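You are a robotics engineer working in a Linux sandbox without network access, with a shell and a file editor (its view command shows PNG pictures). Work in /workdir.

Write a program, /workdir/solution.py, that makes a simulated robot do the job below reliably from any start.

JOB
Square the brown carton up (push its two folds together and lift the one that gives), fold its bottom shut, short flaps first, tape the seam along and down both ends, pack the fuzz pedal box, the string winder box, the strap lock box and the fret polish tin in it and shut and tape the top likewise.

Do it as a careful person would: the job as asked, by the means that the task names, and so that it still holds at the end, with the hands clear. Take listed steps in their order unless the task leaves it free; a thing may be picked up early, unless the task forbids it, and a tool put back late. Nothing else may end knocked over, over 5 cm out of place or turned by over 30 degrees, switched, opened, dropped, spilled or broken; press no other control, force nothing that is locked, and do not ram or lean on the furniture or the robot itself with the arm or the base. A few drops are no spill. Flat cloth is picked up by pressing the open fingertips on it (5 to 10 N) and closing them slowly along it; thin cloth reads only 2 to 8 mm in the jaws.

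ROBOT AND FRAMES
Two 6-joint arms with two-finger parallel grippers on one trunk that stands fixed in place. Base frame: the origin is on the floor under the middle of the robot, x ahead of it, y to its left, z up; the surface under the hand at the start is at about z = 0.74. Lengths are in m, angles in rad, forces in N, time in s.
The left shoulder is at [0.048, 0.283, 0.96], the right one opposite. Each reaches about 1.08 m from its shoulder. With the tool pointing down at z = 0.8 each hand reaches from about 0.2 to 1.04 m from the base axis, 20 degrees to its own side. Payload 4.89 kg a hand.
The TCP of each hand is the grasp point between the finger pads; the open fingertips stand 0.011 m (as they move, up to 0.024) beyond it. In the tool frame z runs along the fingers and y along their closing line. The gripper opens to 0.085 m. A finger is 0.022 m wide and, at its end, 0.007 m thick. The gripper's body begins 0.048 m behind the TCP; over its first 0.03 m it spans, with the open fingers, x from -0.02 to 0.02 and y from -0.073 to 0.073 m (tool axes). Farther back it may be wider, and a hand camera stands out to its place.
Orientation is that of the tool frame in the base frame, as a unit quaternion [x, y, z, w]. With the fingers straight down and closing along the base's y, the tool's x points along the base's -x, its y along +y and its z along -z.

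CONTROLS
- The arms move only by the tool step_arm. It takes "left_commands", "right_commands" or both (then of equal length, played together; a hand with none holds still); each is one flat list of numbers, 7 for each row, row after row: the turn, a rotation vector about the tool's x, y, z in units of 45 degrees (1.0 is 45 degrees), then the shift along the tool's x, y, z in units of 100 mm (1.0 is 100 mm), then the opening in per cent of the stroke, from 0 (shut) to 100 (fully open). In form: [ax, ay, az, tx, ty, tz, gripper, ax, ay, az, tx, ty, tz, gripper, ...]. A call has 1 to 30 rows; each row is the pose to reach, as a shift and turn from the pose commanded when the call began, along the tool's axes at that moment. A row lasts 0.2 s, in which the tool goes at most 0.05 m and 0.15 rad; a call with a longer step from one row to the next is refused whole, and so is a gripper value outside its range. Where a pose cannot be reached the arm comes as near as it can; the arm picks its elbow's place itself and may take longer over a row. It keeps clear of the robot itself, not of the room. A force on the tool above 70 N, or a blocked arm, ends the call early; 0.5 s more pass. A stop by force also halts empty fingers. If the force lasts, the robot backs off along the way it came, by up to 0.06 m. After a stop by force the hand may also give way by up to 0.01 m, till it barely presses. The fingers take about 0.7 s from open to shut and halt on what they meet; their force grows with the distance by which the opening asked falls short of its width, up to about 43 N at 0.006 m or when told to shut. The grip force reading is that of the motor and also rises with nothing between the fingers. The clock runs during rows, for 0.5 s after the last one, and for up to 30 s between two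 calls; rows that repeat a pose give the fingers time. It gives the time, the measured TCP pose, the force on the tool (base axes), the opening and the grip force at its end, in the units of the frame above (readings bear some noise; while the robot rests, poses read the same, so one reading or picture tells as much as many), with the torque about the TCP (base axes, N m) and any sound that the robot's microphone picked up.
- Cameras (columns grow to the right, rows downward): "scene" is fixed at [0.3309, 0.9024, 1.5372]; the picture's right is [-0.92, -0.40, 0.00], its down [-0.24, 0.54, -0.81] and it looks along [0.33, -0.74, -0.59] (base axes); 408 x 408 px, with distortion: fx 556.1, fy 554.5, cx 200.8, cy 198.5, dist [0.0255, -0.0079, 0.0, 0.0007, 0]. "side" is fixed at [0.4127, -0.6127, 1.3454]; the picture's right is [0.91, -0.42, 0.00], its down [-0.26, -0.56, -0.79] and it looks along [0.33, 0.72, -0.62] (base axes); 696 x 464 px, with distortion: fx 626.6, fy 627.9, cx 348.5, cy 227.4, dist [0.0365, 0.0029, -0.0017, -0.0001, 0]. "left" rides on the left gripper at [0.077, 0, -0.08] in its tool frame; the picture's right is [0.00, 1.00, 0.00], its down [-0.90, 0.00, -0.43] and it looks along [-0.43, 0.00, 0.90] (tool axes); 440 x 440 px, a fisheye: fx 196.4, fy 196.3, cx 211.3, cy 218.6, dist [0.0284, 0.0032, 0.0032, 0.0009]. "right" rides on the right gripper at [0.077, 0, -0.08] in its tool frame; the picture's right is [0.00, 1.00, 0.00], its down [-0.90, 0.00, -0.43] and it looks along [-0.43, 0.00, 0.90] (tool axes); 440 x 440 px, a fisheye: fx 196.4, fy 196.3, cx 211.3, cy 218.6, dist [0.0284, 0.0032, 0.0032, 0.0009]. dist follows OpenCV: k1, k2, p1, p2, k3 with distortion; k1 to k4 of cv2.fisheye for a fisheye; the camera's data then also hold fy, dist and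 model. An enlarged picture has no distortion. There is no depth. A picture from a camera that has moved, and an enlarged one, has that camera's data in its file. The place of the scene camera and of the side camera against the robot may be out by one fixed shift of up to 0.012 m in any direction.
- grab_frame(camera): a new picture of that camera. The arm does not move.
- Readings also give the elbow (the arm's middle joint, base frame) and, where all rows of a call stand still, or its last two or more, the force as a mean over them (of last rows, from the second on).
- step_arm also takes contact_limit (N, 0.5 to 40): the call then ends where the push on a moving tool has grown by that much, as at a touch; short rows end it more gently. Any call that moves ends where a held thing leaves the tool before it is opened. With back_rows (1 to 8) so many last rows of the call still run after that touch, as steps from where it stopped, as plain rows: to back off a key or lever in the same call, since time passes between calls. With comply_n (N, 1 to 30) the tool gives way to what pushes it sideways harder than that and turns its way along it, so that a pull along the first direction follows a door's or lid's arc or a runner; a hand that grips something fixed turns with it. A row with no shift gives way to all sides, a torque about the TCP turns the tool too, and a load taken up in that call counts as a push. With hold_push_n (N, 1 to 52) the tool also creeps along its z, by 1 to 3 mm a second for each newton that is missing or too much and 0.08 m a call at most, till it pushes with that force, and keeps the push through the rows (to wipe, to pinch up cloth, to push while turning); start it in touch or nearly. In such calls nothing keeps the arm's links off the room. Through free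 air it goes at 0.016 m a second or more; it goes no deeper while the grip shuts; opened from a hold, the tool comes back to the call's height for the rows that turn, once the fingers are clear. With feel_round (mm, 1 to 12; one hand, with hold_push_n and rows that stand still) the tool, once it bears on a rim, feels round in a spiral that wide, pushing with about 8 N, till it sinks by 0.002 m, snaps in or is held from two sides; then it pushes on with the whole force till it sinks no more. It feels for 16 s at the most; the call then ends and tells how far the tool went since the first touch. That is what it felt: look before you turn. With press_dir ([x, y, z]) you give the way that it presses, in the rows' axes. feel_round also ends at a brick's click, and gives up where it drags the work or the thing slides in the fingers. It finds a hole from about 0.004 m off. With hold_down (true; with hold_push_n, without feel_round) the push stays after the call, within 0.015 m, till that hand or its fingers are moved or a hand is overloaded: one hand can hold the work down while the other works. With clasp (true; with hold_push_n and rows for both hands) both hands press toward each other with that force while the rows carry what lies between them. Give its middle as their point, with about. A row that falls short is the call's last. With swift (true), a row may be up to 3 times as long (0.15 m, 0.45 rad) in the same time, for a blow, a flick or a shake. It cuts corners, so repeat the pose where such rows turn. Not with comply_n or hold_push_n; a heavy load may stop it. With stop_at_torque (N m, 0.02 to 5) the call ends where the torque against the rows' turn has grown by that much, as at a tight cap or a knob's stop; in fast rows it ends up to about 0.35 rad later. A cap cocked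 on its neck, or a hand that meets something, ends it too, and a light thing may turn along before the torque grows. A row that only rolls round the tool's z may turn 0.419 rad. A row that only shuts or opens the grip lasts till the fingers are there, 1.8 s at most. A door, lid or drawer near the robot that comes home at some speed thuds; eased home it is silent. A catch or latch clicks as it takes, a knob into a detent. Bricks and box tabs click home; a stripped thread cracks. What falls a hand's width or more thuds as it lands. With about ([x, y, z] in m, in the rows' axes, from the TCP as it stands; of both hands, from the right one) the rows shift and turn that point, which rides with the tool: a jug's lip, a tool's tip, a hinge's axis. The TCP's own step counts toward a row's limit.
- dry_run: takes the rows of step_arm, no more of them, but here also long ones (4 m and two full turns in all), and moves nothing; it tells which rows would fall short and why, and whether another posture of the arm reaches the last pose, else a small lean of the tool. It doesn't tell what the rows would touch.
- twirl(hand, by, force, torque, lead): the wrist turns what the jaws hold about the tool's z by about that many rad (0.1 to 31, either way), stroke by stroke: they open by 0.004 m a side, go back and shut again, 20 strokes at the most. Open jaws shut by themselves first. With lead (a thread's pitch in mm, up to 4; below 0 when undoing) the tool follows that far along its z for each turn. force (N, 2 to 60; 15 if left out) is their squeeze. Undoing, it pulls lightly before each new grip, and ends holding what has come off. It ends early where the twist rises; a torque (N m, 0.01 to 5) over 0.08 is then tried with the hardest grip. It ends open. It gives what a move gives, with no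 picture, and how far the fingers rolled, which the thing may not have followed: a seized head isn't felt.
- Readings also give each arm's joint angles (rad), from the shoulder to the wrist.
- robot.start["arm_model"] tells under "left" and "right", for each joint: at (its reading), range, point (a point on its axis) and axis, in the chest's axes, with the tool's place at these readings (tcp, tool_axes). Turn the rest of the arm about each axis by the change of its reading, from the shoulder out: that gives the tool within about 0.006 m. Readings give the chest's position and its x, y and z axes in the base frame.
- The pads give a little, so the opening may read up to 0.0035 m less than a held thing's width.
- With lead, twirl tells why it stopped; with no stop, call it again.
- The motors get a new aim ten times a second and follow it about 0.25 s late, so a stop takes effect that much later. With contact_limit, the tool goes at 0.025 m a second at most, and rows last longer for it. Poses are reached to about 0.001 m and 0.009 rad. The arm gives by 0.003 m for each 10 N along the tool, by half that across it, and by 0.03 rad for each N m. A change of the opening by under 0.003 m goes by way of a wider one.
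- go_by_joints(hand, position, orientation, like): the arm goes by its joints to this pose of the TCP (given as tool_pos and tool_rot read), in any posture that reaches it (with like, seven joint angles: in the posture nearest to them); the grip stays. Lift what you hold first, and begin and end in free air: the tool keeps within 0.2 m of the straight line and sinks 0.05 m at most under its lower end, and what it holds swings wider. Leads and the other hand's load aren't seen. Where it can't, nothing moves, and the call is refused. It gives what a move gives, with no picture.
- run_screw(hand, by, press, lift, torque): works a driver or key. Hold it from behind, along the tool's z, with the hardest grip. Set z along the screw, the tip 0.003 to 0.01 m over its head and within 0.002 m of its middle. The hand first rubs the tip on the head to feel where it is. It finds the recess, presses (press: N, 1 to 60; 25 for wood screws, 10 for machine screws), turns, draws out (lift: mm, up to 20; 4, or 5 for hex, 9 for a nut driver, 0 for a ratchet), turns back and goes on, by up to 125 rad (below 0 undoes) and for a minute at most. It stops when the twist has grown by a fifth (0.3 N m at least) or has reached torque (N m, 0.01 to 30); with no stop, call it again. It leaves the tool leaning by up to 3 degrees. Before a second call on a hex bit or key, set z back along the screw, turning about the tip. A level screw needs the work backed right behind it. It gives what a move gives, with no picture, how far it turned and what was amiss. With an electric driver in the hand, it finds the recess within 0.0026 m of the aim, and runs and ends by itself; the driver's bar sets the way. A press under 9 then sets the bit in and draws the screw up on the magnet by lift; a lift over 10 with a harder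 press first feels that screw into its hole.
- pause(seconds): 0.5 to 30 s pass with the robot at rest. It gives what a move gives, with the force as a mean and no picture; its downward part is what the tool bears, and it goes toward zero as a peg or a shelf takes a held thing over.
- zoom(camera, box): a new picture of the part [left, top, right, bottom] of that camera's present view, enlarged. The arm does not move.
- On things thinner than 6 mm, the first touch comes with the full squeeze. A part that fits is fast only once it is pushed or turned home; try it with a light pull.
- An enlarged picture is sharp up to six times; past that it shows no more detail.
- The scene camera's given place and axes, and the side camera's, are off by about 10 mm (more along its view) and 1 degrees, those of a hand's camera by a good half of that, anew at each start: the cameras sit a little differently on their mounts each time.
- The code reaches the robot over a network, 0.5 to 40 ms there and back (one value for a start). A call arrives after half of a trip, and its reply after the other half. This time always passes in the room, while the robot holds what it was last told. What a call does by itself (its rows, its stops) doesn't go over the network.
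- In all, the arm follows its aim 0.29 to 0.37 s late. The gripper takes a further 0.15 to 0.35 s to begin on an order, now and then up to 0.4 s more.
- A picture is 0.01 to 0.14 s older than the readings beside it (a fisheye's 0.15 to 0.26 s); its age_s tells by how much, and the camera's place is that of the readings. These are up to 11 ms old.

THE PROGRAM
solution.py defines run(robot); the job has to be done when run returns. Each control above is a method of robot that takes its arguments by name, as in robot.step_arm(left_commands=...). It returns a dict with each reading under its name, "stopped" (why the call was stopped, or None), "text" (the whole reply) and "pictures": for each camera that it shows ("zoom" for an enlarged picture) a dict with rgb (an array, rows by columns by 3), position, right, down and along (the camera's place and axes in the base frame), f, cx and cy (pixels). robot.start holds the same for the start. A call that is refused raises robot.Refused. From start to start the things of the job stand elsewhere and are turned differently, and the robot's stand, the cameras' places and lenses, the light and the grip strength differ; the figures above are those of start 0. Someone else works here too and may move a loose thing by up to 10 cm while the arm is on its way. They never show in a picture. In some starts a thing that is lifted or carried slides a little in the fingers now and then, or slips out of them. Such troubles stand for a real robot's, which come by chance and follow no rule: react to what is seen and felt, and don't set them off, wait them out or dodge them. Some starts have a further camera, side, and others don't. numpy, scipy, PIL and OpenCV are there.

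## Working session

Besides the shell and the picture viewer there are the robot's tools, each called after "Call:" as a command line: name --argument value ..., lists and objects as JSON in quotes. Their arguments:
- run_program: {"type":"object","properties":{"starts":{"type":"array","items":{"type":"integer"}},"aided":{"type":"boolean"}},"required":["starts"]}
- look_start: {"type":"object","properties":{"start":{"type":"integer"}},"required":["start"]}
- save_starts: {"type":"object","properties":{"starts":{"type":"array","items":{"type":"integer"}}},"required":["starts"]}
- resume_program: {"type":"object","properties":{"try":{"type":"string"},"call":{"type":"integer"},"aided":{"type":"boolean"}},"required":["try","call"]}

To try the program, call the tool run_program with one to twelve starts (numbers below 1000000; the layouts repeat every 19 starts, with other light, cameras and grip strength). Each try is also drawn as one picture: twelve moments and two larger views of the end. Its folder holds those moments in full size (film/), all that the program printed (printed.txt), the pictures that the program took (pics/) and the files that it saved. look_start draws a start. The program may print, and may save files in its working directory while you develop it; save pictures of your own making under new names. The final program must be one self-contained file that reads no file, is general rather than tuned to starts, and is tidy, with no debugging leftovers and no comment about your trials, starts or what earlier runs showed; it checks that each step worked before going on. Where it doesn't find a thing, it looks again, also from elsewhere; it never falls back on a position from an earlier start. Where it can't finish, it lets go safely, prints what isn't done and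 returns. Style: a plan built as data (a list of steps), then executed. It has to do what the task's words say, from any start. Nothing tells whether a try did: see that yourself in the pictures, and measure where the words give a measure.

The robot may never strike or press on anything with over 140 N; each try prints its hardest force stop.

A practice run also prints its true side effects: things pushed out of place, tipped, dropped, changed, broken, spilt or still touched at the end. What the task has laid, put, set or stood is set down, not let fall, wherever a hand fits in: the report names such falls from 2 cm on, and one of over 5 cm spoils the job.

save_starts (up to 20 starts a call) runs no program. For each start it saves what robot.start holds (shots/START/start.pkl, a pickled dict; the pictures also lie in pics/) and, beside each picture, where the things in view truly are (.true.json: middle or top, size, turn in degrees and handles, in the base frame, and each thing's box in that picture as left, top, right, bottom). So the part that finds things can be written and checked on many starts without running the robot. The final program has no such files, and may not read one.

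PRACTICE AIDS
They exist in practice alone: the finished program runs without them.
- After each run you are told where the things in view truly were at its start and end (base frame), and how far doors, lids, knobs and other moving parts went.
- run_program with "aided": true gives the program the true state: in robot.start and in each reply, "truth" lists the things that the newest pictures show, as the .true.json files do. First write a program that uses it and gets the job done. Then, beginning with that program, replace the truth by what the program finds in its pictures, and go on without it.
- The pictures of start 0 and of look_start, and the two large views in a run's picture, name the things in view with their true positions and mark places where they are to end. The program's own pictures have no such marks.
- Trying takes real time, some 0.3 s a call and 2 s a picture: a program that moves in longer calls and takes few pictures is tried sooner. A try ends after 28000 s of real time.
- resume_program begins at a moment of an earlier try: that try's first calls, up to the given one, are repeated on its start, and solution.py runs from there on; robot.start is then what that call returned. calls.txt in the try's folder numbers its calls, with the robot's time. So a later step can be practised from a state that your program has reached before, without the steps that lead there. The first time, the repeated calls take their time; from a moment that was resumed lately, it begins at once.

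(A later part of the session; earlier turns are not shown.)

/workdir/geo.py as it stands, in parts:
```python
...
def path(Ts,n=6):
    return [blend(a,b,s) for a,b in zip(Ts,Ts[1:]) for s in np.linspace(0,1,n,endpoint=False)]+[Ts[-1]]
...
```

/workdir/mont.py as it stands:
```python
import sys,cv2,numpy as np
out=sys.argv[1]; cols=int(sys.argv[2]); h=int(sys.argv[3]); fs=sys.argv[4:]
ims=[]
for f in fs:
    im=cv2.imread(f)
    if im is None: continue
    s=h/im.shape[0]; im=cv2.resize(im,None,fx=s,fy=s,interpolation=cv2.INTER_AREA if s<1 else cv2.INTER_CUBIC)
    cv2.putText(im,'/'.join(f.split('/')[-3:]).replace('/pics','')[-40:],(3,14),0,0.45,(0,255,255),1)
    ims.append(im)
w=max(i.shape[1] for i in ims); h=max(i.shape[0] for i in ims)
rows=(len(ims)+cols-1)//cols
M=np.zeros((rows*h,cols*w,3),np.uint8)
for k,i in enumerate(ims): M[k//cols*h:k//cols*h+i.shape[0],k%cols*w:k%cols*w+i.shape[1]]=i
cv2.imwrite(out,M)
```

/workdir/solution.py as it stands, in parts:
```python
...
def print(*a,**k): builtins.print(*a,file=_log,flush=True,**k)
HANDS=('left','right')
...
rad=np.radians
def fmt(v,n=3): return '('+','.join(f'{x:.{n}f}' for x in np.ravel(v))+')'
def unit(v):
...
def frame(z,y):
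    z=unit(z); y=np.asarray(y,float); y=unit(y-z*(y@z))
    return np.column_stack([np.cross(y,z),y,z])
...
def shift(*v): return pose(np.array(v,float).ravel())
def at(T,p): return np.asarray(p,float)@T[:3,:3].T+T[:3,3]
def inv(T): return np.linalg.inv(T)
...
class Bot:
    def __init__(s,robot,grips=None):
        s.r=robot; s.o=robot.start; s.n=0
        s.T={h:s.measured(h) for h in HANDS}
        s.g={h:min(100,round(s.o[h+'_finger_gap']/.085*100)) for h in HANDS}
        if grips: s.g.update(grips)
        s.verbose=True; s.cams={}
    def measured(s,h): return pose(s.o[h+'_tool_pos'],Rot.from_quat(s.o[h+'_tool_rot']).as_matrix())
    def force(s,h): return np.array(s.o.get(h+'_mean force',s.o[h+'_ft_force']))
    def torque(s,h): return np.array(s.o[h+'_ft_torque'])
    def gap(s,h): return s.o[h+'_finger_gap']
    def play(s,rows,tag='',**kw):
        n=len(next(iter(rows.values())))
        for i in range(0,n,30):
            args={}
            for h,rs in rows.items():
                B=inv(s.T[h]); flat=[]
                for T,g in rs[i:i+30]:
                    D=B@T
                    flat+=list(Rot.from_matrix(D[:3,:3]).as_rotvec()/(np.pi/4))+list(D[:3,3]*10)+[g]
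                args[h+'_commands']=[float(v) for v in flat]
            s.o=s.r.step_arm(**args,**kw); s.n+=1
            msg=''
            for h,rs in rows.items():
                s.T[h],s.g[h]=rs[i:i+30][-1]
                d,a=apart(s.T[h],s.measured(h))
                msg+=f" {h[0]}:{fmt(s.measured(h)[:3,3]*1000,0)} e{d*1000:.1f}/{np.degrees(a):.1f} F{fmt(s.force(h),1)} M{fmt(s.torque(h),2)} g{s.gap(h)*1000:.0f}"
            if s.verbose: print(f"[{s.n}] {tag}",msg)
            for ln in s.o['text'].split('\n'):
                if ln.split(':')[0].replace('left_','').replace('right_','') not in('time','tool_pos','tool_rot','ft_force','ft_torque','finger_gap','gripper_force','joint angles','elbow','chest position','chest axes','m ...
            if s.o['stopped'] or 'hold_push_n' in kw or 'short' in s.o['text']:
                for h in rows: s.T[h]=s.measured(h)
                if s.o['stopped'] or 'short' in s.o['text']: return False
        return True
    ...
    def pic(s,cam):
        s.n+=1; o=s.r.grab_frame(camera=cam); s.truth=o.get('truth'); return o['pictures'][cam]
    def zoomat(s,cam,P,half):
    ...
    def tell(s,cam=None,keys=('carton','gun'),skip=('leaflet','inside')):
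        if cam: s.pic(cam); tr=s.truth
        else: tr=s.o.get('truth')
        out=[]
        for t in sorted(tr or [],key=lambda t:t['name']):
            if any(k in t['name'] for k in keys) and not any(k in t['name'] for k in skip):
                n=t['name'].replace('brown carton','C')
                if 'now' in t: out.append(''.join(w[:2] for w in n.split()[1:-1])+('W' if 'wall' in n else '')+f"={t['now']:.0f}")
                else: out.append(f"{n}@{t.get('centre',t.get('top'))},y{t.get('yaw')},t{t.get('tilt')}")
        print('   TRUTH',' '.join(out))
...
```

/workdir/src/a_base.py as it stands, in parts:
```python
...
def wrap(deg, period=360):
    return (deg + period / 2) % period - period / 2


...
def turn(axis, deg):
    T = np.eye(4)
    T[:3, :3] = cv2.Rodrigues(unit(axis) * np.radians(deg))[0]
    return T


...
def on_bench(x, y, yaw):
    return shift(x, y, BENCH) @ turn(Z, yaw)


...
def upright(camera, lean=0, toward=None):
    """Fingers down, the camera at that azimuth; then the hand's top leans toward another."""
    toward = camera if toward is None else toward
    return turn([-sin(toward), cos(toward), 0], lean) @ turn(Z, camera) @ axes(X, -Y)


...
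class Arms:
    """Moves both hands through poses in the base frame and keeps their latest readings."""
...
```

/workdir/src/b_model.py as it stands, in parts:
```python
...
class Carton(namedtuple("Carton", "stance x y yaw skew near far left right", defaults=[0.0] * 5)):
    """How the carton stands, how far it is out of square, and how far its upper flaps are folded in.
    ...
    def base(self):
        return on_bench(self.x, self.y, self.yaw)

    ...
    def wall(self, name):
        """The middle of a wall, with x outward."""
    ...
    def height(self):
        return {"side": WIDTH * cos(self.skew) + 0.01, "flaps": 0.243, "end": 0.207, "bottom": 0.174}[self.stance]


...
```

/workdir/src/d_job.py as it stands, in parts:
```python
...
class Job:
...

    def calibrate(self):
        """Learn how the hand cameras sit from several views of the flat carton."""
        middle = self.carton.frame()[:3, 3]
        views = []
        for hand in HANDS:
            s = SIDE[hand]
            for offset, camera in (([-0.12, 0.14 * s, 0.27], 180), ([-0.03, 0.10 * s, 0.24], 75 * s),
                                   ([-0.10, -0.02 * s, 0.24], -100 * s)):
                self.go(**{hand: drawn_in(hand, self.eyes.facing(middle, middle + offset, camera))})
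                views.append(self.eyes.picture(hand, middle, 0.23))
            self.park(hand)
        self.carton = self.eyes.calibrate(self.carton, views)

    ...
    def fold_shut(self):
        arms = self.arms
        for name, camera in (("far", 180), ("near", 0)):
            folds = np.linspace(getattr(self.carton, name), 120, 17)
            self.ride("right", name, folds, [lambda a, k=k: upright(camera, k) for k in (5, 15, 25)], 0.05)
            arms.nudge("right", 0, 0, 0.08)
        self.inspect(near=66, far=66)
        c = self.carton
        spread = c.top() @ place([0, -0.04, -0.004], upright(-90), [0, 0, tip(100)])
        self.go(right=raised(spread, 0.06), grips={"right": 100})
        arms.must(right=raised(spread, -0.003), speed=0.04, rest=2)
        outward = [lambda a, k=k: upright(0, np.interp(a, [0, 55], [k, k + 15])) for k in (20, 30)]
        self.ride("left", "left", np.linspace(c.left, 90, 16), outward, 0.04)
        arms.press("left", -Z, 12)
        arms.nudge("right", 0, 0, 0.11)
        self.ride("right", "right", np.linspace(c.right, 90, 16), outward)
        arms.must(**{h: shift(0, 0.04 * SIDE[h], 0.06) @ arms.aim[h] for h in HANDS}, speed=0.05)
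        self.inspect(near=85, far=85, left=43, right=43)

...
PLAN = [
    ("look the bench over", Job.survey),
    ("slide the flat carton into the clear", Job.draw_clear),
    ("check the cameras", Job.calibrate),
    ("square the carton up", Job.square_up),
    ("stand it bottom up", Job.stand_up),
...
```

```bash
cd /workdir && python3 - <<'E'
s=open('src/d_job.py').read()
s=s.replace('''        outward = [lambda a, k=k: upright(0, np.interp(a, [0, 55], [k, k + 15])) for k in (20, 30)]''',
'''        outward = [lambda a, k=k: upright(0, np.interp(a, [0, 55], [k, max(35, k + 5)])) for k in (20, 30, 40)]''')
open('src/d_job.py','w').write(s)
E
cat > dv/harness.py <<'E'

# ================================================================ development only
import pickle as _pk, base64 as _b64, sys as _sys, traceback as _tb, time as _time
from scipy.optimize import least_squares as _lsq
np.set_printoptions(precision=3, suppress=True, linewidth=200)
_log = open('log.txt', 'w')
def log(*a): _log.write(' '.join(map(str, a)) + '\n'); _log.flush()
def fm(v, n=0): return '(' + ','.join(f'{x:.{n}f}' for x in np.ravel(v)) + ')'
def fc(c): return f'{c.stance} {c.x*1000:.0f},{c.y*1000:.0f} y{c.yaw:.1f} s{c.skew:.1f} f{fm(c[5:])}'
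def _line():
    f = _sys._getframe(); out = []
    while f:
        if f.f_code.co_filename == _line.__code__.co_filename and JOB0 <= f.f_lineno <= JOB1 and f.f_code.co_name not in ('go', 'park'):
            out.append(f'{f.f_code.co_name[:6]}:{f.f_lineno-JOB0+1}')
        f = f.f_back
    return out[0] if out else ''
_SKIP = ('time', 'tool_pos', 'tool_rot', 'ft_force', 'ft_torque', 'finger_gap', 'gripper_force', 'joint angles', 'elbow', 'chest position', 'chest axes', 'mean force', 'stops so far')
class Spy:
    def __init__(s, robot, n):
        s.r = robot; s.n = n; s.start = robot.start; s.Refused = robot.Refused; s.truths = []; s.shots = []
    def __getattr__(s, name):
        f = getattr(s.r, name)
        def call(**kw):
            o = f(**kw); s.n += 1
            if name in ('zoom', 'grab_frame'):
                s.truths.append(o.get('truth')); s.shots.append(s.n)
            else:
                m = ''
                for h in HANDS:
                    if h + '_commands' in kw or name != 'step_arm':
                        F = o.get(h + '_mean force', o[h + '_ft_force'])
                        m += f" {h[0]}{fm(np.array(o[h+'_tool_pos'])*1000)} F{fm(F,1)} g{o[h+'_finger_gap']*1000:.0f}"
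                log(f"[{s.n}] {_line()}{m}")
                for ln in o['text'].split('\n'):
                    if ln and ln.split(':')[0].replace('left_', '').replace('right_', '') not in _SKIP and 'joints allow' not in ln:
                        log('    >>', 'touch' if 'changed by as much as was asked' in ln else ln[:260])
            return o
        return call
def merged(truths):
    out = {}
    for tr in truths:
        for t in tr or []: out[t['name']] = t
    return out
def true_carton(tr, g):
    walls = [t['centre'] for n, t in tr.items() if n == 'brown carton' or n.endswith(' wall')]
    flaps = [t for n, t in tr.items() if n.endswith(' flap')]
    if not walls: return None
    names = list(HINGE)
    def pts(c): return np.array([c.wall(n)[:3, 3] for n in names] + [at(c.wall(n), [0, 0, e * HINGE[n]]) for e in (1, -1) for n in names])
    P = np.array(walls + [t['pivot'] for t in flaps]); best = None
    for dyaw, dx, dy in [(0, 0, 0)] + list(product((-25, 0, 25), (-.04, .04), (-.04, .04))):
        c = g._replace(yaw=g.yaw + dyaw, x=g.x + dx, y=g.y + dy)
        for _ in range(3):
            D = np.linalg.norm(pts(c)[None] - P[:, None], axis=2); D[:len(walls), 4:] = 9; D[len(walls):, :4] = 9; k = D.argmin(1)
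            mk = lambda v: g._replace(x=v[0], y=v[1], yaw=v[2], skew=v[3])
            r = _lsq(lambda v: np.r_[(pts(mk(v))[k] - P).ravel(), (v[3] - g.skew) * 1e-5], [c.x, c.y, c.yaw, c.skew], x_scale=[.01, .01, 5, 5]); c = mk(r.x)
        if best is None or r.cost < best[0]: best = (r.cost, c, k)
        if r.cost < 2e-5: break
    cost, c, k = best; low = {}
    for t, j in zip(flaps, k[len(walls):]):
        if j < 8: c = c._replace(**{names[j - 4]: t['now']})
        else: low[names[j - 8][0]] = t['now']
    true_carton.note = f'rms{np.sqrt(2*cost/len(P))*1000:.1f} tilt{tr["brown carton"]["tilt"] if "brown carton" in tr else "?"} low{low}'
    return c
def true_gun(tr):
    t = tr.get('red tape gun')
    return t and shift(t['handles'][0]) @ turn(Z, t['yaw'])
def true_item(tr, i):
    t = tr.get(i.name)
    return t and on_bench(*t['centre'][:2], t['yaw'])
_RealEyes = Eyes
class Eyes(_RealEyes):
    def keep(s, kind, **d):
        spy = s.arms.robot; d.update(kind=kind, truth=merged(spy.truths), views=[dict(v.__dict__) for v in s.views], shots=spy.shots, mount=dict(s.mount))
        _pk.dump({k: tuple(v) if isinstance(v, tuple) else v for k, v in d.items()}, open(f'look_{spy.n:03d}.pkl', 'wb'))
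        spy.truths = []; spy.shots = []; s.views = []; return d['truth']
    def picture(s, *a):
        v = _RealEyes.picture(s, *a); s.__dict__.setdefault('views', []).append(v); return v
    def bench(s):
        for h in HANDS: s.picture(h, [0.75, {'left': .05, 'right': -.3}[h], BENCH], 2)
        s.arms.robot.truths.append(s.arms.robot.start.get('truth')); tr = s.keep('bench')
        t = tr['brown carton']; c = Carton('side', *t['centre'][:2], t['yaw'] + 90, 88)
        knob = min(t['centre'][0] for tt in [s.arms.robot.start['truth']] for t in tt if t['name'] == 'bridge saddle')
        items = {i: true_item(tr, i) for i in ITEMS}
        log('   SEEN', fc(c), 'edge', knob + .06, 'gun', fm(true_gun(tr)[:3, 3], 3))
        return knob + .06, c, true_gun(tr), items
    def carton(s, g, hands):
        for h in hands: s.picture(h, g.frame()[:3, 3] + Z * (g.height() / 2 - .05) * (g.stance == 'flaps'), .23 if g.skew > 45 else .18)
        tr = s.keep('carton', guess=g); c = true_carton(tr, g)
        log('   GUESS', fc(g), '\n   TRUE ', fc(c), true_carton.note)
        for i in ITEMS:
            t = tr.get(i.name)
            if t and np.abs(at(inv(c.base()), t['centre'])[:2]).max() < .1: log('     in:', i.name[:6], fm(at(inv(c.base()), t['centre']) * 1000), f"y{wrap(t['yaw']-c.yaw,180):.0f} t{t['tilt']}")
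        return c
    def calibrate(s, g, views): return true_carton(s.keep('calibrate', guess=g), g)
    def gun(s, g):
        s.picture('right', at(g, ROLL * .6), .2); return true_gun(s.keep('gun', guess=g))
    def item(s, i, g):
        s.picture('left', g[:3, 3], .15); return true_item(s.keep('item', guess=g, item=i), i)
def _pack(job):
    d = {k: v for k, v in job.__dict__.items() if k not in ('arms', 'eyes')}
    d['carton'] = tuple(d['carton']); d['items'] = {i.name: T for i, T in d['items'].items()}
    if 'packed' in d: d['packed'] = {i.name: T for i, T in d['packed'].items()}
    return dict(job=d, aim=job.arms.aim, grip=job.arms.grip, eyes={k: v for k, v in job.eyes.__dict__.items() if k not in ('arms', 'views')})
def run(robot):
    st = _pk.loads(_b64.b64decode(STATE)) if STATE else None
    spy = Spy(robot, st['n'] if st else 0)
    if st:
        job = Job.__new__(Job); job.__dict__.update(st['job']); job.arms = Arms(spy); job.arms.aim = st['aim']; job.arms.grip = st['grip']
        job.eyes = Eyes.__new__(Eyes); job.eyes.__dict__.update(st['eyes']); job.eyes.arms = job.arms
        job.carton = Carton(*job.carton); job.items = {i: job.items[i.name] for i in ITEMS if i.name in job.items}
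    else: job = Job(spy)
    t0 = _time.time()
    for k, (what, step, *args) in enumerate(PLAN):
        if k < (st['step'] if st else 0): continue
        if k > LAST: break
        log(f'== {k} {what} ({_time.time()-t0:.0f} s)')
        try: step(job, *args)
        except Exception:
            log(_tb.format_exc()[-700:]); return
        _pk.dump(dict(_pack(job), n=spy.n, step=k + 1), open(f'state_{k+1:02d}.pkl', 'wb'))
    log(f'== end ({_time.time()-t0:.0f} s)')
E
cat > mk <<'E'
#!/usr/bin/env python3
"""mk [LAST [RUN STEP]]: build a development solution.py; mk final: the plain one"""
import sys,glob,pickle,base64,os,py_compile
os.chdir('/workdir'); a=sys.argv[1:]
parts=[open(f'src/{f}.py').read() for f in('a_base','b_model','c_eyes','d_job')]; s=''.join(parts)
if a[:1]!=['final']:
    j0=''.join(parts[:3]).count('\n')+1; state=''
    if len(a)>1:
        d=glob.glob(f'runs/{int(a[1]):03d}_*')[0]; raw=open(f'{d}/state_{int(a[2]):02d}.pkl','rb').read(); state=base64.b64encode(raw).decode()
        print('resume',os.path.basename(d),'call',pickle.loads(raw)['n'])
    s+=open('dv/harness.py').read()+f"JOB0,JOB1={j0},{j0+parts[3].count(chr(10))}\nLAST={a[0] if a else 99}\nSTATE='{state}'\n"
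    if os.environ.get('X'): s+=open(os.environ['X']).read()
open('solution.py','w').write(s); py_compile.compile('solution.py',doraise=True)
E
./mk 6
```

```text
(no output)
```

Call:
run_program --starts '[0]' --aided true

```text
start 0: the program ran to its end; ended at 109 s after 41 calls; force stops 0; side effects: none; picture: runs/032_start0/film.png
truly, at the start (base frame, m): brown carton middle [0.763, -0.03, 0.742], turned -90.0 degrees; fuzz pedal box middle [0.68, 0.146, 0.761], turned -159.0 degrees; brown carton inside top [0.718, -0.03, 0.813], turned -90.0 degrees; string winder box middle [0.904, 0.191, 0.755], turned -164.0 degrees; strap lock box middle [0.656, 0.241, 0.753], turned -92.0 degrees; fret polish tin middle [0.8, 0.198, 0.755], turned -60.0 degrees; bridge saddle middle [0.54, 0.355, 0.749], turned -90.0 degrees; brown carton back bottom flap middle [0.677, -0.17, 0.751], turned to 0.0 degrees (shut 90.0, open 0.0); bass knob middle [0.596, 0.355, 0.749], turned -90.0 degrees; brown carton right bottom flap middle [0.681, -0.2, 0.744], turned to -0.0 degrees (shut 90.0, open 0.0); brown carton back wall middle [0.763, -0.17, 0.751], turned to 178.0 degrees (shut 90.0, open 0.0); brown carton right wall middle [0.763, -0.2, 0.744], turned to 2.0 degrees (shut 90.0, open 0.0); bridge saddle middle [0.54, 0.41, 0.749], turned -90.0 degrees; bridge thumb nut middle [0.596, 0.41, 0.75], turned -90.0 degrees; bass knob middle [0.652, 0.41, 0.749], turned -90.0 degrees; red tape gun middle [0.809, -0.373, 0.769], turned 5.0 degrees
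truly, at the end (base frame, m): fuzz pedal box middle [0.68, 0.148, 0.761], turned -161.0 degrees; brown carton inside top [0.634, 0.003, 0.814], turned -89.0 degrees; string winder box middle [0.904, 0.191, 0.755], turned -164.0 degrees; strap lock box middle [0.656, 0.241, 0.753], turned -92.0 degrees; fret polish tin middle [0.8, 0.198, 0.755], turned -60.0 degrees; brown carton right wall middle [0.682, -0.166, 0.744], turned to 2.0 degrees (shut 90.0, open 0.0); brown carton back wall middle [0.681, -0.136, 0.751], turned to 178.0 degrees (shut 90.0, open 0.0); brown carton right bottom flap middle [0.6, -0.168, 0.744], turned to 0.0 degrees (shut 90.0, open 0.0); brown carton right top flap middle [0.765, -0.164, 0.744], turned to -0.1 degrees (shut 90.0, open 0.0); brown carton back bottom flap middle [0.595, -0.138, 0.75], turned to 0.4 degrees (shut 90.0, open 0.0); brown carton back top flap middle [0.768, -0.134, 0.75], turned to 0.5 degrees (shut 90.0, open 0.0); brown carton left wall middle [0.677, 0.034, 0.748], turned to 2.0 degrees (shut 90.0, open 0.0); brown carton left bottom flap middle [0.595, 0.032, 0.748], turned to 0.6 degrees (shut 90.0, open 0.0); brown carton left top flap middle [0.76, 0.036, 0.748], turned to 0.5 degrees (shut 90.0, open 0.0); brown carton front bottom flap middle [0.592, 0.002, 0.742], turned to -0.4 degrees (shut 90.0, open 0.0); red tape gun middle [0.809, -0.373, 0.769], turned 5.0 degrees
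truly, parts that move: brown carton back bottom flap turns from 90 (shut) to 0 (open) degrees: 0 at the start, 0 to 0.4 on the way, 0.4 at the end; brown carton right bottom flap turns from 90 (shut) to 0 (open) degrees: -0 at the start, -0 to -0 on the way, 0 at the end; brown carton back wall turns from 90 (shut) to 0 (open) degrees: 178 at the start, 178 to 178 on the way, 178 at the end; brown carton right wall turns from 90 (shut) to 0 (open) degrees: 2 at the start, 2 to 2 on the way, 2 at the end; brown carton left bottom flap turns from 90 (shut) to 0 (open) degrees: 0 at the start, 0 to 0.6 on the way, 0.6 at the end; brown carton left wall turns from 90 (shut) to 0 (open) degrees: 2 at the start, 2 to 2 on the way, 2 at the end; brown carton front bottom flap turns from 90 (shut) to 0 (open) degrees: 0 at the start, -0.4 to 0.1 on the way, -0.4 at the end; brown carton right top flap turns from 90 (shut) to 0 (open) degrees: -0 at the start, -0.1 to -0 on the way, -0.1 at the end
```

```bash
cd /workdir; ./lg
```

```text
runs/032_start0 41 109.0 s step_arm
== 0 look the bench over (0 s)
[1] survey:47 l(645,156,1145) F(0.3,-0.7,0.4) g85 r(647,-318,1146) F(-0.1,-0.2,0.3) g85
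   SEEN side 763,-30 y0.0 s88.0 f(0,0,0,0) edge 0.6000000000000001 gun (0.717,-0.398,0.769)
== 1 slide the flat carton into the clear (4 s)
[4] draw_c:61 l(762,23,791) F(-0.0,-0.5,-0.3) g0 r(761,-188,789) F(0.3,0.3,-0.1) g0
[5] draw_c:63 l(763,20,773) F(0.3,0.4,0.8) g0
    >> touch
[6] draw_c:65 l(763,20,773) F(0.1,-0.3,0.4) g0
[7] draw_c:65 l(764,21,773) F(-1.1,0.1,3.6) g0
[8] draw_c:65 l(764,21,773) F(-0.9,0.4,3.7) g0
[9] draw_c:65 l(764,20,773) F(-1.5,1.3,4.9) g0
[10] draw_c:63 r(763,-189,776) F(-0.2,0.1,1.0) g0
    >> touch
[11] draw_c:65 r(763,-189,776) F(0.1,-0.1,0.1) g0
[12] draw_c:65 r(763,-189,776) F(-0.1,-0.0,2.2) g0
[13] draw_c:65 r(763,-189,776) F(1.2,0.5,5.4) g0
[14] draw_c:66 l(670,-14,774) F(1.3,-0.0,3.4) g0 r(671,-224,776) F(2.4,1.5,8.0) g0
[15] inspec:41 l(645,28,909) F(-0.1,-0.1,0.2) g0 r(645,-297,909) F(-0.1,-0.0,-0.0) g0
   GUESS side 670,-65 y0.0 s88.0 f(0,0,0,0) 
   TRUE  side 679,-63 y0.8 s87.7 f(-0,0,0,0) rms0.5 tilt0 low{'f': 0.0, 'n': -0.0, 'r': 0.0}
== 2 check the cameras (58 s)
[18] calibr:78 l(654,-16,963) F(0.1,-0.0,0.2) g0
[20] calibr:78 l(636,-125,928) F(-0.1,-0.1,-0.1) g0
[21] calibr:78 l(636,-125,928) F(0.1,0.4,0.1) g0
[23] calibr:78 l(614,-72,919) F(-0.4,0.4,0.3) g0
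[24] calibr:78 l(614,-72,919) F(0.1,0.1,-0.1) g0
[26] calibr:80 l(655,28,905) F(-0.1,-0.0,0.0) g0
[27] calibr:78 r(654,-251,962) F(0.0,0.2,-0.1) g0
[29] calibr:78 r(636,-142,928) F(-0.1,0.2,0.1) g0
[30] calibr:78 r(636,-142,928) F(0.2,-0.1,0.3) g0
[32] calibr:78 r(614,-192,918) F(0.6,-0.5,0.7) g0
[33] calibr:78 r(614,-192,918) F(-0.0,0.1,-0.3) g0
[35] calibr:80 r(654,-297,905) F(-0.1,0.2,-0.1) g0
== 3 square the carton up (134 s)
[36] square:86 l(679,62,791) F(0.1,-0.1,-0.5) g52 r(681,-297,799) F(0.1,-0.1,-0.4) g51
[37] square:88 l(677,64,762) F(0.1,0.6,0.2) g52 r(682,-298,768) F(0.2,0.5,0.2) g51
[38] square:89 l(676,46,762) F(0.3,2.8,0.1) g52 r(682,-283,768) F(-0.0,-2.8,-0.7) g51
[39] square:92 l(677,42,763) F(-0.5,47.2,-3.1) g51 r(684,-225,907) F(0.2,-57.1,31.2) g60
[40] square:97 l(675,72,815) F(0.3,47.8,-21.7) g51
[41] square:98 l(668,54,977) F(0.0,-0.1,-1.3) g51
    >> heard: thud
    >> stopped in row 12 (right hand): the held thing left the tool; the commanded pose is now the measured one
ion.py", line 465, in park
    self.go(**{h: self.lookout(h) for h in hands})
    ~~~~~~~^^^^^^^^^^^^^^^^^^^^^^^^^^^^^^^^^^^^^^^
  File "solution.py", line 456, in go
    self.arms.travel(**goals, grips=grips)
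    ~~~~~~~~~~~~~~~~^^^^^^^^^^^^^^^^^^^^^^
  File "solution.py", line 243, in travel
    self.must(**ways, grips=grips, speed=0.2, rate=0.7, rest=2)
    ~~~~~~~~~^^^^^^^^^^^^^^^^^^^^^^^^^^^^^^^^^^^^^^^^^^^^^^^^^^
  File "solution.py", line 234, in must
    raise Trouble("a move was cut short: %s" % (self.reply["stopped"] or "out of reach"))
<run_path>.Trouble: a move was cut short: stopped in row 12 (right hand): the held thing left the tool; the commanded pose is now the measured one
```

View /workdir/runs/032_start0/film.png

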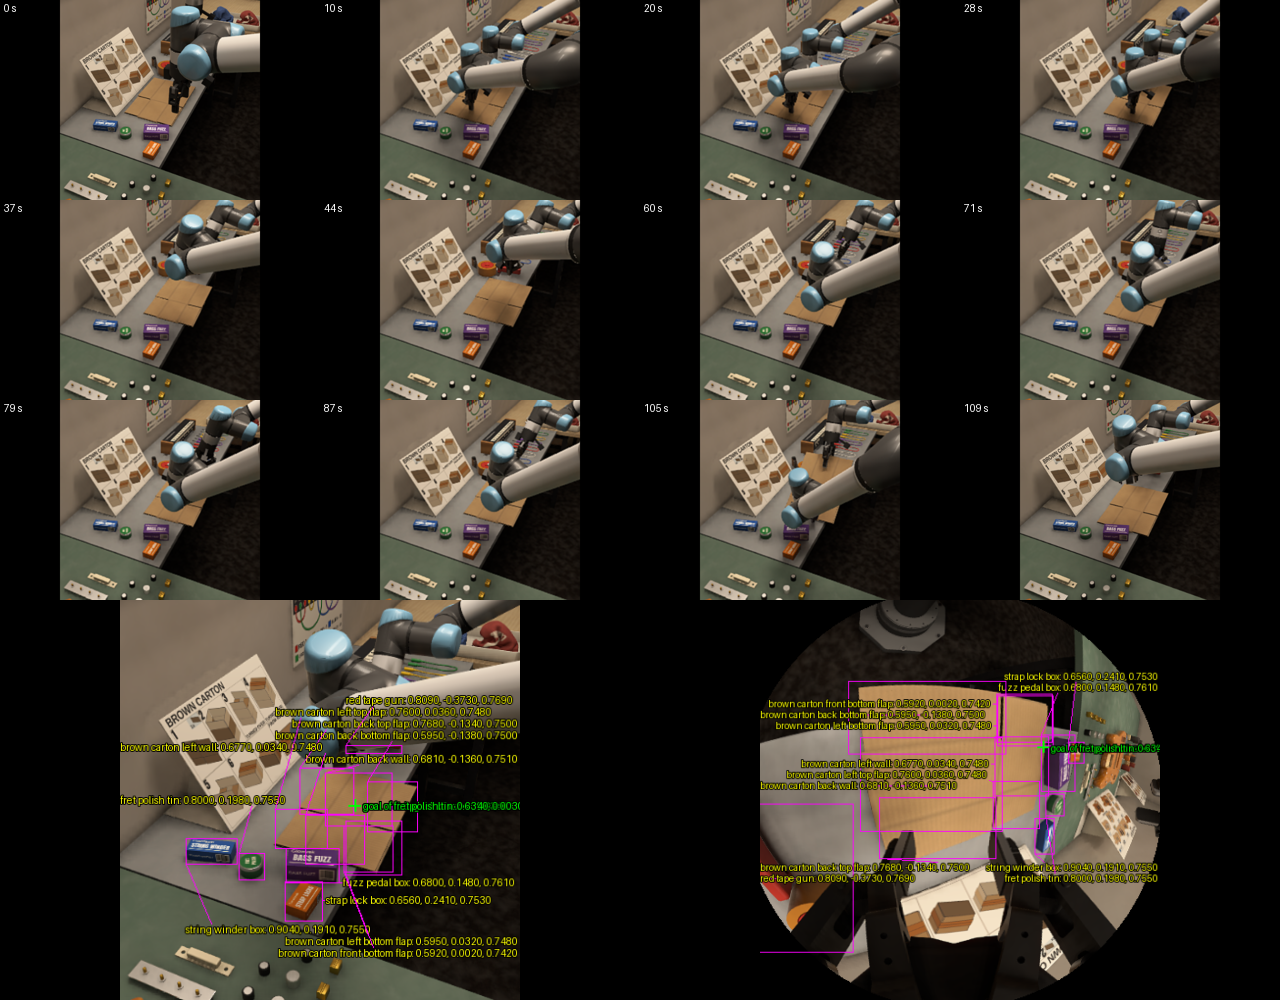

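```bash
cd /workdir && ls runs/032_start0 runs/032_start0/film; for n in 010 011 012 013; do d=$(ls -d runs/$n*); echo == $d; sed 's/red tape gun.*//' $d/log.txt | sed -E 's/ M\([^)]*\)//g' | cut -c1-170 | head -24; done
```

```text
runs/032_start0:
calls.txt
film
film.png
log.txt
look_003.pkl
look_017.pkl
look_035.pkl
pics
printed.txt
solution.py
state_01.pkl
state_02.pkl
state_03.pkl

runs/032_start0/film:
00_0s.png
01_10s.png
02_20s.png
03_28s.png
04_37s.png
05_44s.png
06_60s.png
07_71s.png
08_79s.png
09_87s.png
10_105s.png
11_109s.png
== runs/010_start0
[1] over  l:(600,150,980) e0.3/0.2 F(1.1,-0.5,-0.6) g0 r:(676,-401,844) e2.7/0.3 F(0.8,-0.8,-0.3) g51
[2] down  r:(747,-395,772) e1.6/0.2 F(0.3,0.0,-0.6) g51
[3] grip  r:(747,-395,772) e1.4/0.3 F(0.3,-1.2,0.3) g22
    >> left_mean force: [-0.19, -0.03, -0.06]
    >> right_mean force: [-0.03, -0.01, 0.61]
   TRUTH C@[0.763, -0.03, 0.742],y-90.0,t0 babo=0 bato=0 baW=178 ribo=-0 rito=-0 riW=2 
[5] lift  r:(747,-395,801) e0.8/0.1 F(0.7,0.6,-3.8) g22
    >> left_mean force: [0.01, 0.08, 0.0]
    >> right_mean force: [-0.23, 0.06, -4.3]
   TRUTH C@[0.763, -0.03, 0.742],y-90.0,t0 babo=0 bato=0 baW=178 ribo=-0 rito=-0 riW=2 
[6] lift  r:(696,-395,931) e0.8/0.1 F(-0.8,0.6,-4.8) g22
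    >> left_mean force: [-0.16, -0.04, 0.06]
    >> right_mean force: [0.08, -0.15, -4.03]
   TRUTH C@[0.763, -0.03, 0.742],y-90.0,t0 babo=0 baW=178 lebo=0 ribo=-0 rito=-0 riW=2 
[8] turn  r:(758,-251,1034) e2.8/1.8 F(-0.1,0.3,-5.1) g22
    >> left_mean force: [0.13, 0.09, -0.03]
    >> right_mean force: [0.19, 0.04, -4.12]
    >> right hand out of reach, approached as far as the arm can: row 28 (row 28: joint 6 at its end (1 is at the shoulder); short by 0.003 m and 0.035 rad)
   TRUTH C@[0.763, -0.03, 0.742],y-90.0,t0 babo=0 bato=0 baW=178 frbo=0 lebo=0 ribo=-0 rito=-0 riW=2 
time: 17.4
left_tool_pos: [0.5998, 0.1499, 0.9801]
left_tool_rot: [0.093, 0.909, -0.286, 0.29]
left_ft_force: [-0.1, 0.3, 0.5]
left_mean force: [0.13, 0.09, -0.03]
== runs/011_start0
[1] turn  l:(793,37,808) e1.9/0.4 F(0.3,-0.1,-0.1) g0 r:(853,-246,1051) e1.8/0.4 F(0.1,-0.4,-3.9) g22
[2] hold  l:(794,36,773) e16.9/0.5 F(0.1,0.0,1.8) g0
    >> stopped in row 10 (left hand): the force on the tool changed by as much as was asked; the commanded pose now lies on the row's line, as far along as the tool got
[3] hold  l:(794,36,772) e2.1/0.2 F(-1.2,0.2,7.0) g0
[4] down  r:(853,-247,980) e1.7/0.4 F(0.0,-0.1,-4.5) g22
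[5] touch  r:(853,-246,969) e9.2/0.3 F(-0.7,0.4,-2.1) g22
    >> stopped in row 7 (right hand): the force on the tool changed by as much as was asked; the commanded pose now lies on the row's line, as far along as the tool got
[6] press  r:(853,-246,968) e1.3/0.2 F(0.5,-0.1,1.0) g22
[7] roll  r:(834,-228,969) e2.2/0.2 F(0.5,-0.8,3.5) g22
[10] roll  r:(818,-211,969) e1.8/0.1 F(0.2,-0.7,2.8) g22
[11] roll  r:(800,-193,969) e2.0/0.2 F(0.8,-0.6,3.0) g22
[12] roll  r:(783,-175,969) e1.7/0.2 F(0.2,-0.4,2.7) g22
[15] up  r:(784,-175,988) e1.2/0.1 F(0.0,0.2,-4.2) g22
[18] on  r:(755,-147,987) e0.7/0.1 F(-0.1,0.2,-4.1) g22
[21] back  r:(768,-161,987) e0.4/0.1 F(0.1,0.2,-4.0) g22
[24] up  r:(768,-161,1046) e1.2/0.1 F(0.1,-0.1,-4.3) g22
['brown carton', 'fuzz pedal box', 'brown carton inside', 'string winder box', 'strap lock box', 'fret polish tin', 'brown carton left wall', 'brown carton left top flap'
== runs/012_start0
[1] turn  l:(701,130,870) e0.9/0.3 F(0.1,0.1,-0.1) g85 r:(798,-2,1048) e1.5/0.4 F(0.2,0.7,-3.6) g22
[2] down  r:(800,-2,978) e1.7/0.3 F(0.0,0.3,-4.5) g22
[3] touch  r:(800,-2,967) e10.5/0.2 F(-0.5,0.2,-3.5) g22
    >> stopped in row 6 (right hand): the force on the tool changed by as much as was asked; the commanded pose now lies on the row's line, as far along as the tool got
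[4] press  r:(800,-2,967) e5.7/0.1 F(0.7,0.4,7.0) g22
[7] roll  r:(780,-3,967) e6.0/0.3 F(1.1,0.7,7.8) g22
[8] roll  r:(759,-2,967) e5.4/0.2 F(0.8,0.3,6.3) g22
[9] roll  r:(738,-2,967) e5.9/0.2 F(1.0,0.4,7.3) g22
[12] up  r:(738,-3,992) e1.7/0.1 F(0.2,-0.1,-4.3) g22
[15] down  r:(861,-2,941) e46.5/8.7 F(0.0,0.1,-4.5) g22
    >> right hand out of reach, approached as far as the arm can: row 4 (row 4: joint 3 at its end (1 is at the shoulder); short by 0.011 m and 0.035 rad)
[16] touch  r:(861,-2,940) e55.6/8.2 F(1.5,0.3,-4.8) g22
    >> right hand out of reach, approached as far as the arm can: row 2 (row 2: joint 3 at its end (1 is at the shoulder); short by 0.004 m and 0.017 rad)
[17] press  r:(861,-2,935) e1.3/0.2 F(0.0,0.3,-4.1) g22
[20] roll  r:(841,-3,935) e1.5/0.2 F(0.2,-0.1,-4.2) g22
[21] roll  r:(821,-3,935) e1.5/0.2 F(0.1,-0.1,-4.4) g22
[22] roll  r:(801,-2,934) e0.8/0.2 F(0.3,0.2,-4.1) g22
[25] up  r:(801,-3,965) e1.3/0.2 F(-0.0,-0.0,-3.8) g22
== runs/013_start0
[1] over  l:(765,91,866) e2.6/0.5 F(1.1,-0.5,-0.7) g0 r:(762,-287,876) e1.3/0.3 F(0.8,-0.7,-0.2) g0
[2] down  l:(764,93,766) e1.9/0.3 F(-0.5,-0.7,0.0) g0 r:(762,-287,768) e1.9/0.3 F(0.3,-0.1,-0.8) g0
[3] in  l:(764,80,765) e5.7/0.6 F(-2.6,15.2,2.6) g0 r:(763,-276,768) e6.0/0.6 F(-0.2,-17.4,3.7) g0
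[4] push  l:(764,76,765) e9.1/1.1 F(-1.6,25.1,3.4) g0 r:(765,-270,788) e7.9/1.2 F(0.1,-23.1,2.0) g0
   TRUTH riW=8
[5] lift  l:(690,38,767) e4.2/1.3 F(-1.6,-1.7,7.3) g0 r:(690,-205,905) e2.5/0.3 F(1.0,-3.1,3.1) g0
   TRUTH C@[0.691, -0.082, 0.742],y-89.0,t0 babo=0 bato=0 baW=101 frto=0 lebo=0 leto=0 leW=79 ribo=-0 rito=-0 riW=79
[7] ease  l:(691,51,764) e1.4/0.3 F(0.3,-0.9,0.4) g0 r:(692,-318,846) e1.7/0.0 F(-0.4,0.5,-0.8) g0
   TRUTH C@[0.692, -0.08, 0.742],y-89.0,t0 babo=0 bato=0 baW=151 frto=0 lebo=0 leto=0 leW=29 ribo=-0 rito=-0 riW=29
[8] away  l:(602,221,952) e2.3/0.4 F(-0.8,0.3,0.4) g85 r:(670,-337,905) e1.1/0.1 F(0.4,0.6,-0.2) g0
   TRUTH C@[0.692, -0.08, 0.742],y-89.0,t0 babo=0 bato=0 baW=151 ribo=-0 rito=-0 riW=29 
[10] round  r:(514,-284,843) e54.0/31.0 F(1.2,-0.7,0.1) g38
    >> right hand out of reach, approached as far as the arm can: row 13 (row 13: joint 4 at its end (1 is at the shoulder); short by 0.006 m and 0.052 rad)
[11] in  r:(519,-282,841) e98.9/30.1 F(0.6,0.3,-0.2) g38
    >> right hand out of reach, approached as far as the arm can: row 1 (row 1: joint 4 at its end (1 is at the shoulder); short by 0.013 m and 0.07 rad)
[13] pinch  r:(519,-282,841) e0.1/0.0 F(0.2,0.0,0.0) g0
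   TRUTH C@[0.692, -0.08, 0.742],y-89.0,t0 babo=0 bato=0 baW=151 frbo=0 lebo=0 ribo=-0 rito=-0 riW=29
[14] roll  r:(524,-281,840) e123.1/43.9 F(-0.7,0.4,0.4) g0
    >> right hand out of reach, approached as far as the arm can: row 1 (row 1: joint 4 at its end (1 is at the shoulder); short by 0.018 m and 0.087 rad)
   TRUTH baW=151 riW=29
[16] roll  r:(600,-207,836) e51.3/31.1 F(0.2,-0.4,0.0) g0
    >> right hand out of reach, approached as far as the arm can: row 6 (row 6: joint 4 at its end (1 is at the shoulder); short by 0.006 m and 0.052 rad)
   TRUTH baW=151 leW=29 riW=29
[17] let  r:(600,-207,835) e1.1/0.1 F(-0.0,0.0,0.1) g59
```

```bash
cd /workdir && for n in 002 003 004 005 006 007; do d=$(ls -d runs/$n*); echo == $d; f=$d/log.txt; [ -f $f ] || f=$d/printed.txt; sed 's/red tape gun.*//' $f | sed -E 's/ M\([^)]*\)//g; s/ e[0-9.]+\/[0-9.]+//g' | grep -v '>>' | cut -c1-150 | head -16; done; python3 mont.py v/a.png 2 420 runs/032_start0/film/09* runs/032_start0/film/10*
```

```text
== runs/002_start0
[ { "name": "brown carton", "centre": [ 0.763, -0.03, 0.742 ], "size": [ 0.2, 0.101, 0.004 ], "yaw": -90.0, "tilt": 0, "foot_top_z": [ 0.74, 0.743 ] }
right [ 0.7  -0.15  1.  ] [0.7001, -0.1502, 0.9987] None
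time: 1.6
left_tool_pos: [0.547, 0.2428, 1.0247]
left_tool_rot: [0.0, 1.0, 0.0, 0.0]
left_ft_force: [1.2, -0.3, 0.1]
left_ft_torque: [-0.02, 0.03, -0.01]
left_finger_gap: 0.0852
left_gripper_force: 0.1
left_joint angles: [0.087, 0.063, 0.0, 1.813, 1.874, 1.571, 0.089]
left_elbow: [0.087, 0.4115, 1.3859]
right_tool_pos: [0.7001, -0.1502, 0.9987]
right_tool_rot: [0.002, 0.973, -0.001, 0.229]
right_ft_force: [-0.1, -0.4, 0.0]
right_ft_torque: [-0.02, 0.0, 0.02]
right_finger_gap: 0.0853
== runs/003_start0
right [ 0.85 -0.4   1.  ] [0.8503, -0.4005, 0.9993] None
right [ 0.87 -0.4   0.9 ] [0.8697, -0.3998, 0.9006] None
right [ 0.94 -0.4   0.88] [0.9395, -0.4006, 0.8786] None
right [ 0.94 -0.38  0.88] [0.9402, -0.3801, 0.8794] None
right [ 0.98 -0.39  0.89] [0.9694, -0.3888, 0.8877] None
right [ 0.94 -0.44  0.88] [0.9303, -0.4373, 0.8765] None
right [ 0.85 -0.47  0.88] [0.8391, -0.4662, 0.8767] None
right [ 0.62 -0.27  0.95] [0.6119, -0.2686, 0.9447] None
right [ 0.55 -0.22  0.79] [0.5419, -0.2171, 0.7843] None
right [0.55 0.03 0.79] [0.5421, 0.0361, 0.7826] None
right [ 0.55 -0.4   0.79] [0.5397, -0.3993, 0.787] None
== runs/004_start0
[1] over t2.3  l:[0.764  0.103  0.8641] F[ 0.9 -0.6 -0.4] M[ 0.02 -0.04  0.  ] g0.0 r:[ 0.7624 -0.2484  0.8888] F[ 0.7 -0.8 -0.1] M[-0.01  0.   -0.01]
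[2] down t4.2  l:[0.7628 0.105  0.7662] F[-0.3 -0.5 -0.7] M[ 0.01 -0.01  0.02] g0.0 r:[ 0.7617 -0.2484  0.7733] F[ 0.3  0.3 -0.1] M[-0.03 -0.01 -0.02]
[4] in t5.7  l:[0.7635 0.0918 0.7654] F[-0.3 -1.7  0.2] M[ 0.01 -0.02 -0.02] g0.0 r:[ 0.7619 -0.2323  0.7731] F[ 0.1 -0.2 -0.2] M[-0.02  0.03 -0.01] g
   TRUTH C@[0.763, -0.027, 0.742],y-90.0,t0; C inside@[0.719, -0.028, 0.814],y-90.0,tNone; C back wall=178.0; C left wall=2.0; C back bottom flap=0.0;
[6] lift t8.4  r:[ 0.763  -0.2173  0.8427] F[ 0.6  0.3 -0.7] M[ 0.   -0.04 -0.04] g85.3 
   TRUTH C@[0.764, -0.026, 0.742],y-90.0,t0; C inside@[0.719, -0.025, 0.813],y-90.0,tNone; C left wall=2.0; C back wall=178.0; C left bottom flap=0.0;
[8] lift t11.0  r:[ 0.7644 -0.1672  0.8876] F[-0.1  0.3 -0.7] M[ 0.02 -0.03  0.04] g85.3 
   TRUTH C@[0.764, -0.026, 0.742],y-90.0,t0; C inside@[0.719, -0.025, 0.813],y-90.0,tNone; C left wall=2.0; C left bottom flap=0.0; C left top flap=0.
[10] back t14.1  r:[ 0.7631 -0.2171  0.8164] F[0.5 0.4 0.4] M[0.   0.04 0.  ] g85.3 
   TRUTH C@[0.764, -0.026, 0.742],y-90.0,t0; C inside@[0.719, -0.025, 0.813],y-90.0,tNone; C back wall=178.0; C left wall=2.0; C right bottom flap=-0.
[12] lift t17.6  r:[ 0.7621 -0.1106  0.8965] F[ 0.8  0.1 -0.2] M[-0.02  0.02  0.02] g85.3 
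   TRUTH C@[0.764, -0.026, 0.742],y-90.0,t0; C inside@[0.719, -0.025, 0.813],y-90.0,tNone; C left wall=2.0; C left bottom flap=0.0; C left top flap=0.
[14] back t20.8  r:[ 0.7631 -0.2005  0.8335] F[ 0.7 -0.9  0.3] M[ 0.03 -0.02  0.  ] g85.3 
   TRUTH C@[0.764, -0.026, 0.742],y-90.0,t0; C inside@[0.719, -0.025, 0.813],y-90.0,tNone; C left wall=2.0; C back wall=178.0; C left bottom flap=0.0;
   TRUTH C@[0.764, -0.026, 0.742],y-90.0,t0; C inside@[0.719, -0.025, 0.813],y-90.0,tNone; C left wall=2.0; C back wall=178.0; C left bottom flap=0.0;
[17] lift t35.3  r:[ 0.7641 -0.0734  0.892 ] F[ 0.7 -0.5 -0.7] M[ 0.02  0.05 -0.01] g85.3 
== runs/005_start0
[1] over t2.3  l:(764,103,864) F(1.0,-0.5,-0.5) g0 r:(762,-248,889) F(0.7,-0.7,-0.4) g85 
[2] down t4.2  l:(763,105,766) F(-0.3,-0.5,-0.8) g0 r:(762,-249,774) F(0.3,0.3,-0.1) g85 
[3] in t5.9  l:(764,87,765) F(0.7,-0.9,-0.1) g0 
[4] in t9.1  r:(763,-228,772) F(-0.1,-0.4,0.5) g85 stopped in row 13 (right hand): the force on the tool changed by as much as was asked; the commande
   TRUTH C@[0.764, -0.023, 0.742],y-90.0,t0 babo=0 bato=0 baW=178 frto=0 lebo=0 leto=0 leW=2 ribo=-0 rito=-0 riW=2
y0 -0.2322722629607609
[7] lift t10.7  r:(763,-228,787) F(-0.2,-3.9,-0.9) g85 
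   TRUTH C@[0.764, -0.022, 0.746],y-90.0,t2 babo=0 bato=0 baW=178 frto=0 lebo=0 leto=0 leW=2 ribo=-0 rito=-0 riW=2
[9] lift t13.0  r:(764,-213,846) F(0.0,-9.9,2.0) g85 
   TRUTH C@[0.765, -0.011, 0.762],y-90.0,t12 babo=0 bato=0 baW=178 frto=0 lebo=0 leto=0 leW=2 ribo=-0 rito=-0 riW=2
[11] lift t15.5  r:(764,-178,897) F(0.2,-39.1,12.5) g85 
   TRUTH C@[0.766, 0.016, 0.777],y-90.0,t21 babo=0 baW=178 frbo=-0 frto=0 lebo=0 leto=0 leW=2 ribo=-0 rito=-0 riW=2
[12] back t18.6  r:(762,-210,817) F(-0.3,-0.3,1.0) g85 
   TRUTH C@[0.763, 0.004, 0.742],y-90.0,t0 babo=0 baW=178 frbo=0 frto=0 lebo=0 leto=0 leW=2 ribo=0 rito=0 riW=2
[13] lift t22.1  r:(762,-103,901) F(0.5,-0.1,0.5) g85 
   TRUTH C@[0.763, 0.004, 0.742],y-90.0,t0 babo=0 bato=0 baW=178 frbo=0 frto=0 lebo=0 leto=0 leW=2 ribo=0 riW=2
== runs/006_start0
[1] over  l:(765,87,865) F(0.0,0.2,-0.2) g0 r:(762,-246,886) F(-0.1,0.0,0.2) g85
[2] down  l:(764,88,766) F(0.8,1.0,0.3) g0 r:(762,-246,770) F(0.1,0.2,-0.2) g85
[3] in  l:(763,79,765) F(-0.1,0.3,0.8) g0
[4] in  r:(763,-226,769) F(-0.3,-0.4,-0.1) g85
   TRUTH C@[0.763, -0.023, 0.742],y-90.0,t0 babo=0 bato=0 baW=178 frto=0 lebo=0 leto=0 leW=2 ribo=-0 rito=-0 riW=2
y0 -0.23245916219271687
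[8] push  r:(763,-225,769) F(-0.8,-4.9,1.2) g85
   TRUTH C@[0.763, -0.022, 0.742],y-90.0,t0 babo=0 bato=0 baW=178 frto=0 lebo=0 leto=0 leW=2 ribo=-0 rito=-0 riW=2
[9] push  r:(763,-224,775) F(-0.4,-7.0,-0.4) g86
   TRUTH baW=178 leW=2 riW=2
[10] push  r:(764,-222,777) F(-0.7,-8.9,0.0) g86
   TRUTH baW=178 leW=2 riW=2
[11] push  r:(764,-221,777) F(0.8,-12.4,0.3) g86
   TRUTH baW=178 leW=2 riW=2
[12] push  r:(764,-220,777) F(0.5,-14.2,-0.3) g86
   TRUTH baW=178 leW=2 riW=2
== runs/007_start0
[1] push  l:(765,90,766) F(-0.6,25.9,3.1) g0 r:(764,-216,778) F(-0.3,-27.8,0.4) g86
   TRUTH baW=178 leW=2 riW=2
[2] push  l:(765,89,767) F(-1.5,29.7,3.8) g0 r:(764,-215,778) F(0.6,-30.6,-0.2) g86
   TRUTH baW=178 leW=2 riW=2
[3] push  l:(765,88,767) F(-0.2,33.8,1.5) g0 r:(765,-215,777) F(0.2,-34.2,0.7) g86
   TRUTH baW=178 leW=2 riW=2
[4] push  l:(765,88,767) F(-0.7,38.4,3.3) g0 r:(765,-215,777) F(-0.6,-40.2,0.5) g86
   TRUTH baW=178 leW=2 riW=2
[5] push  l:(767,88,767) F(-2.4,45.6,3.8) g0 r:(765,-214,778) F(0.1,-46.1,1.1) g86
   TRUTH baW=178 leW=2 riW=2
[6] push  l:(767,88,767) F(1.9,50.4,4.8) g0 r:(764,-214,778) F(-0.6,-49.2,0.3) g86
   TRUTH baW=178 leW=2 riW=2
[7] push  l:(767,88,767) F(-0.5,54.4,6.5) g0 r:(764,-214,778) F(0.4,-55.1,1.1) g86
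   TRUTH baW=178 leW=2 riW=2
[8] push  l:(767,88,767) F(-1.0,60.4,5.2) g0 r:(765,-214,779) F(-1.1,-59.2,5.3) g86
   TRUTH baW=173 leW=7 riW=7
```

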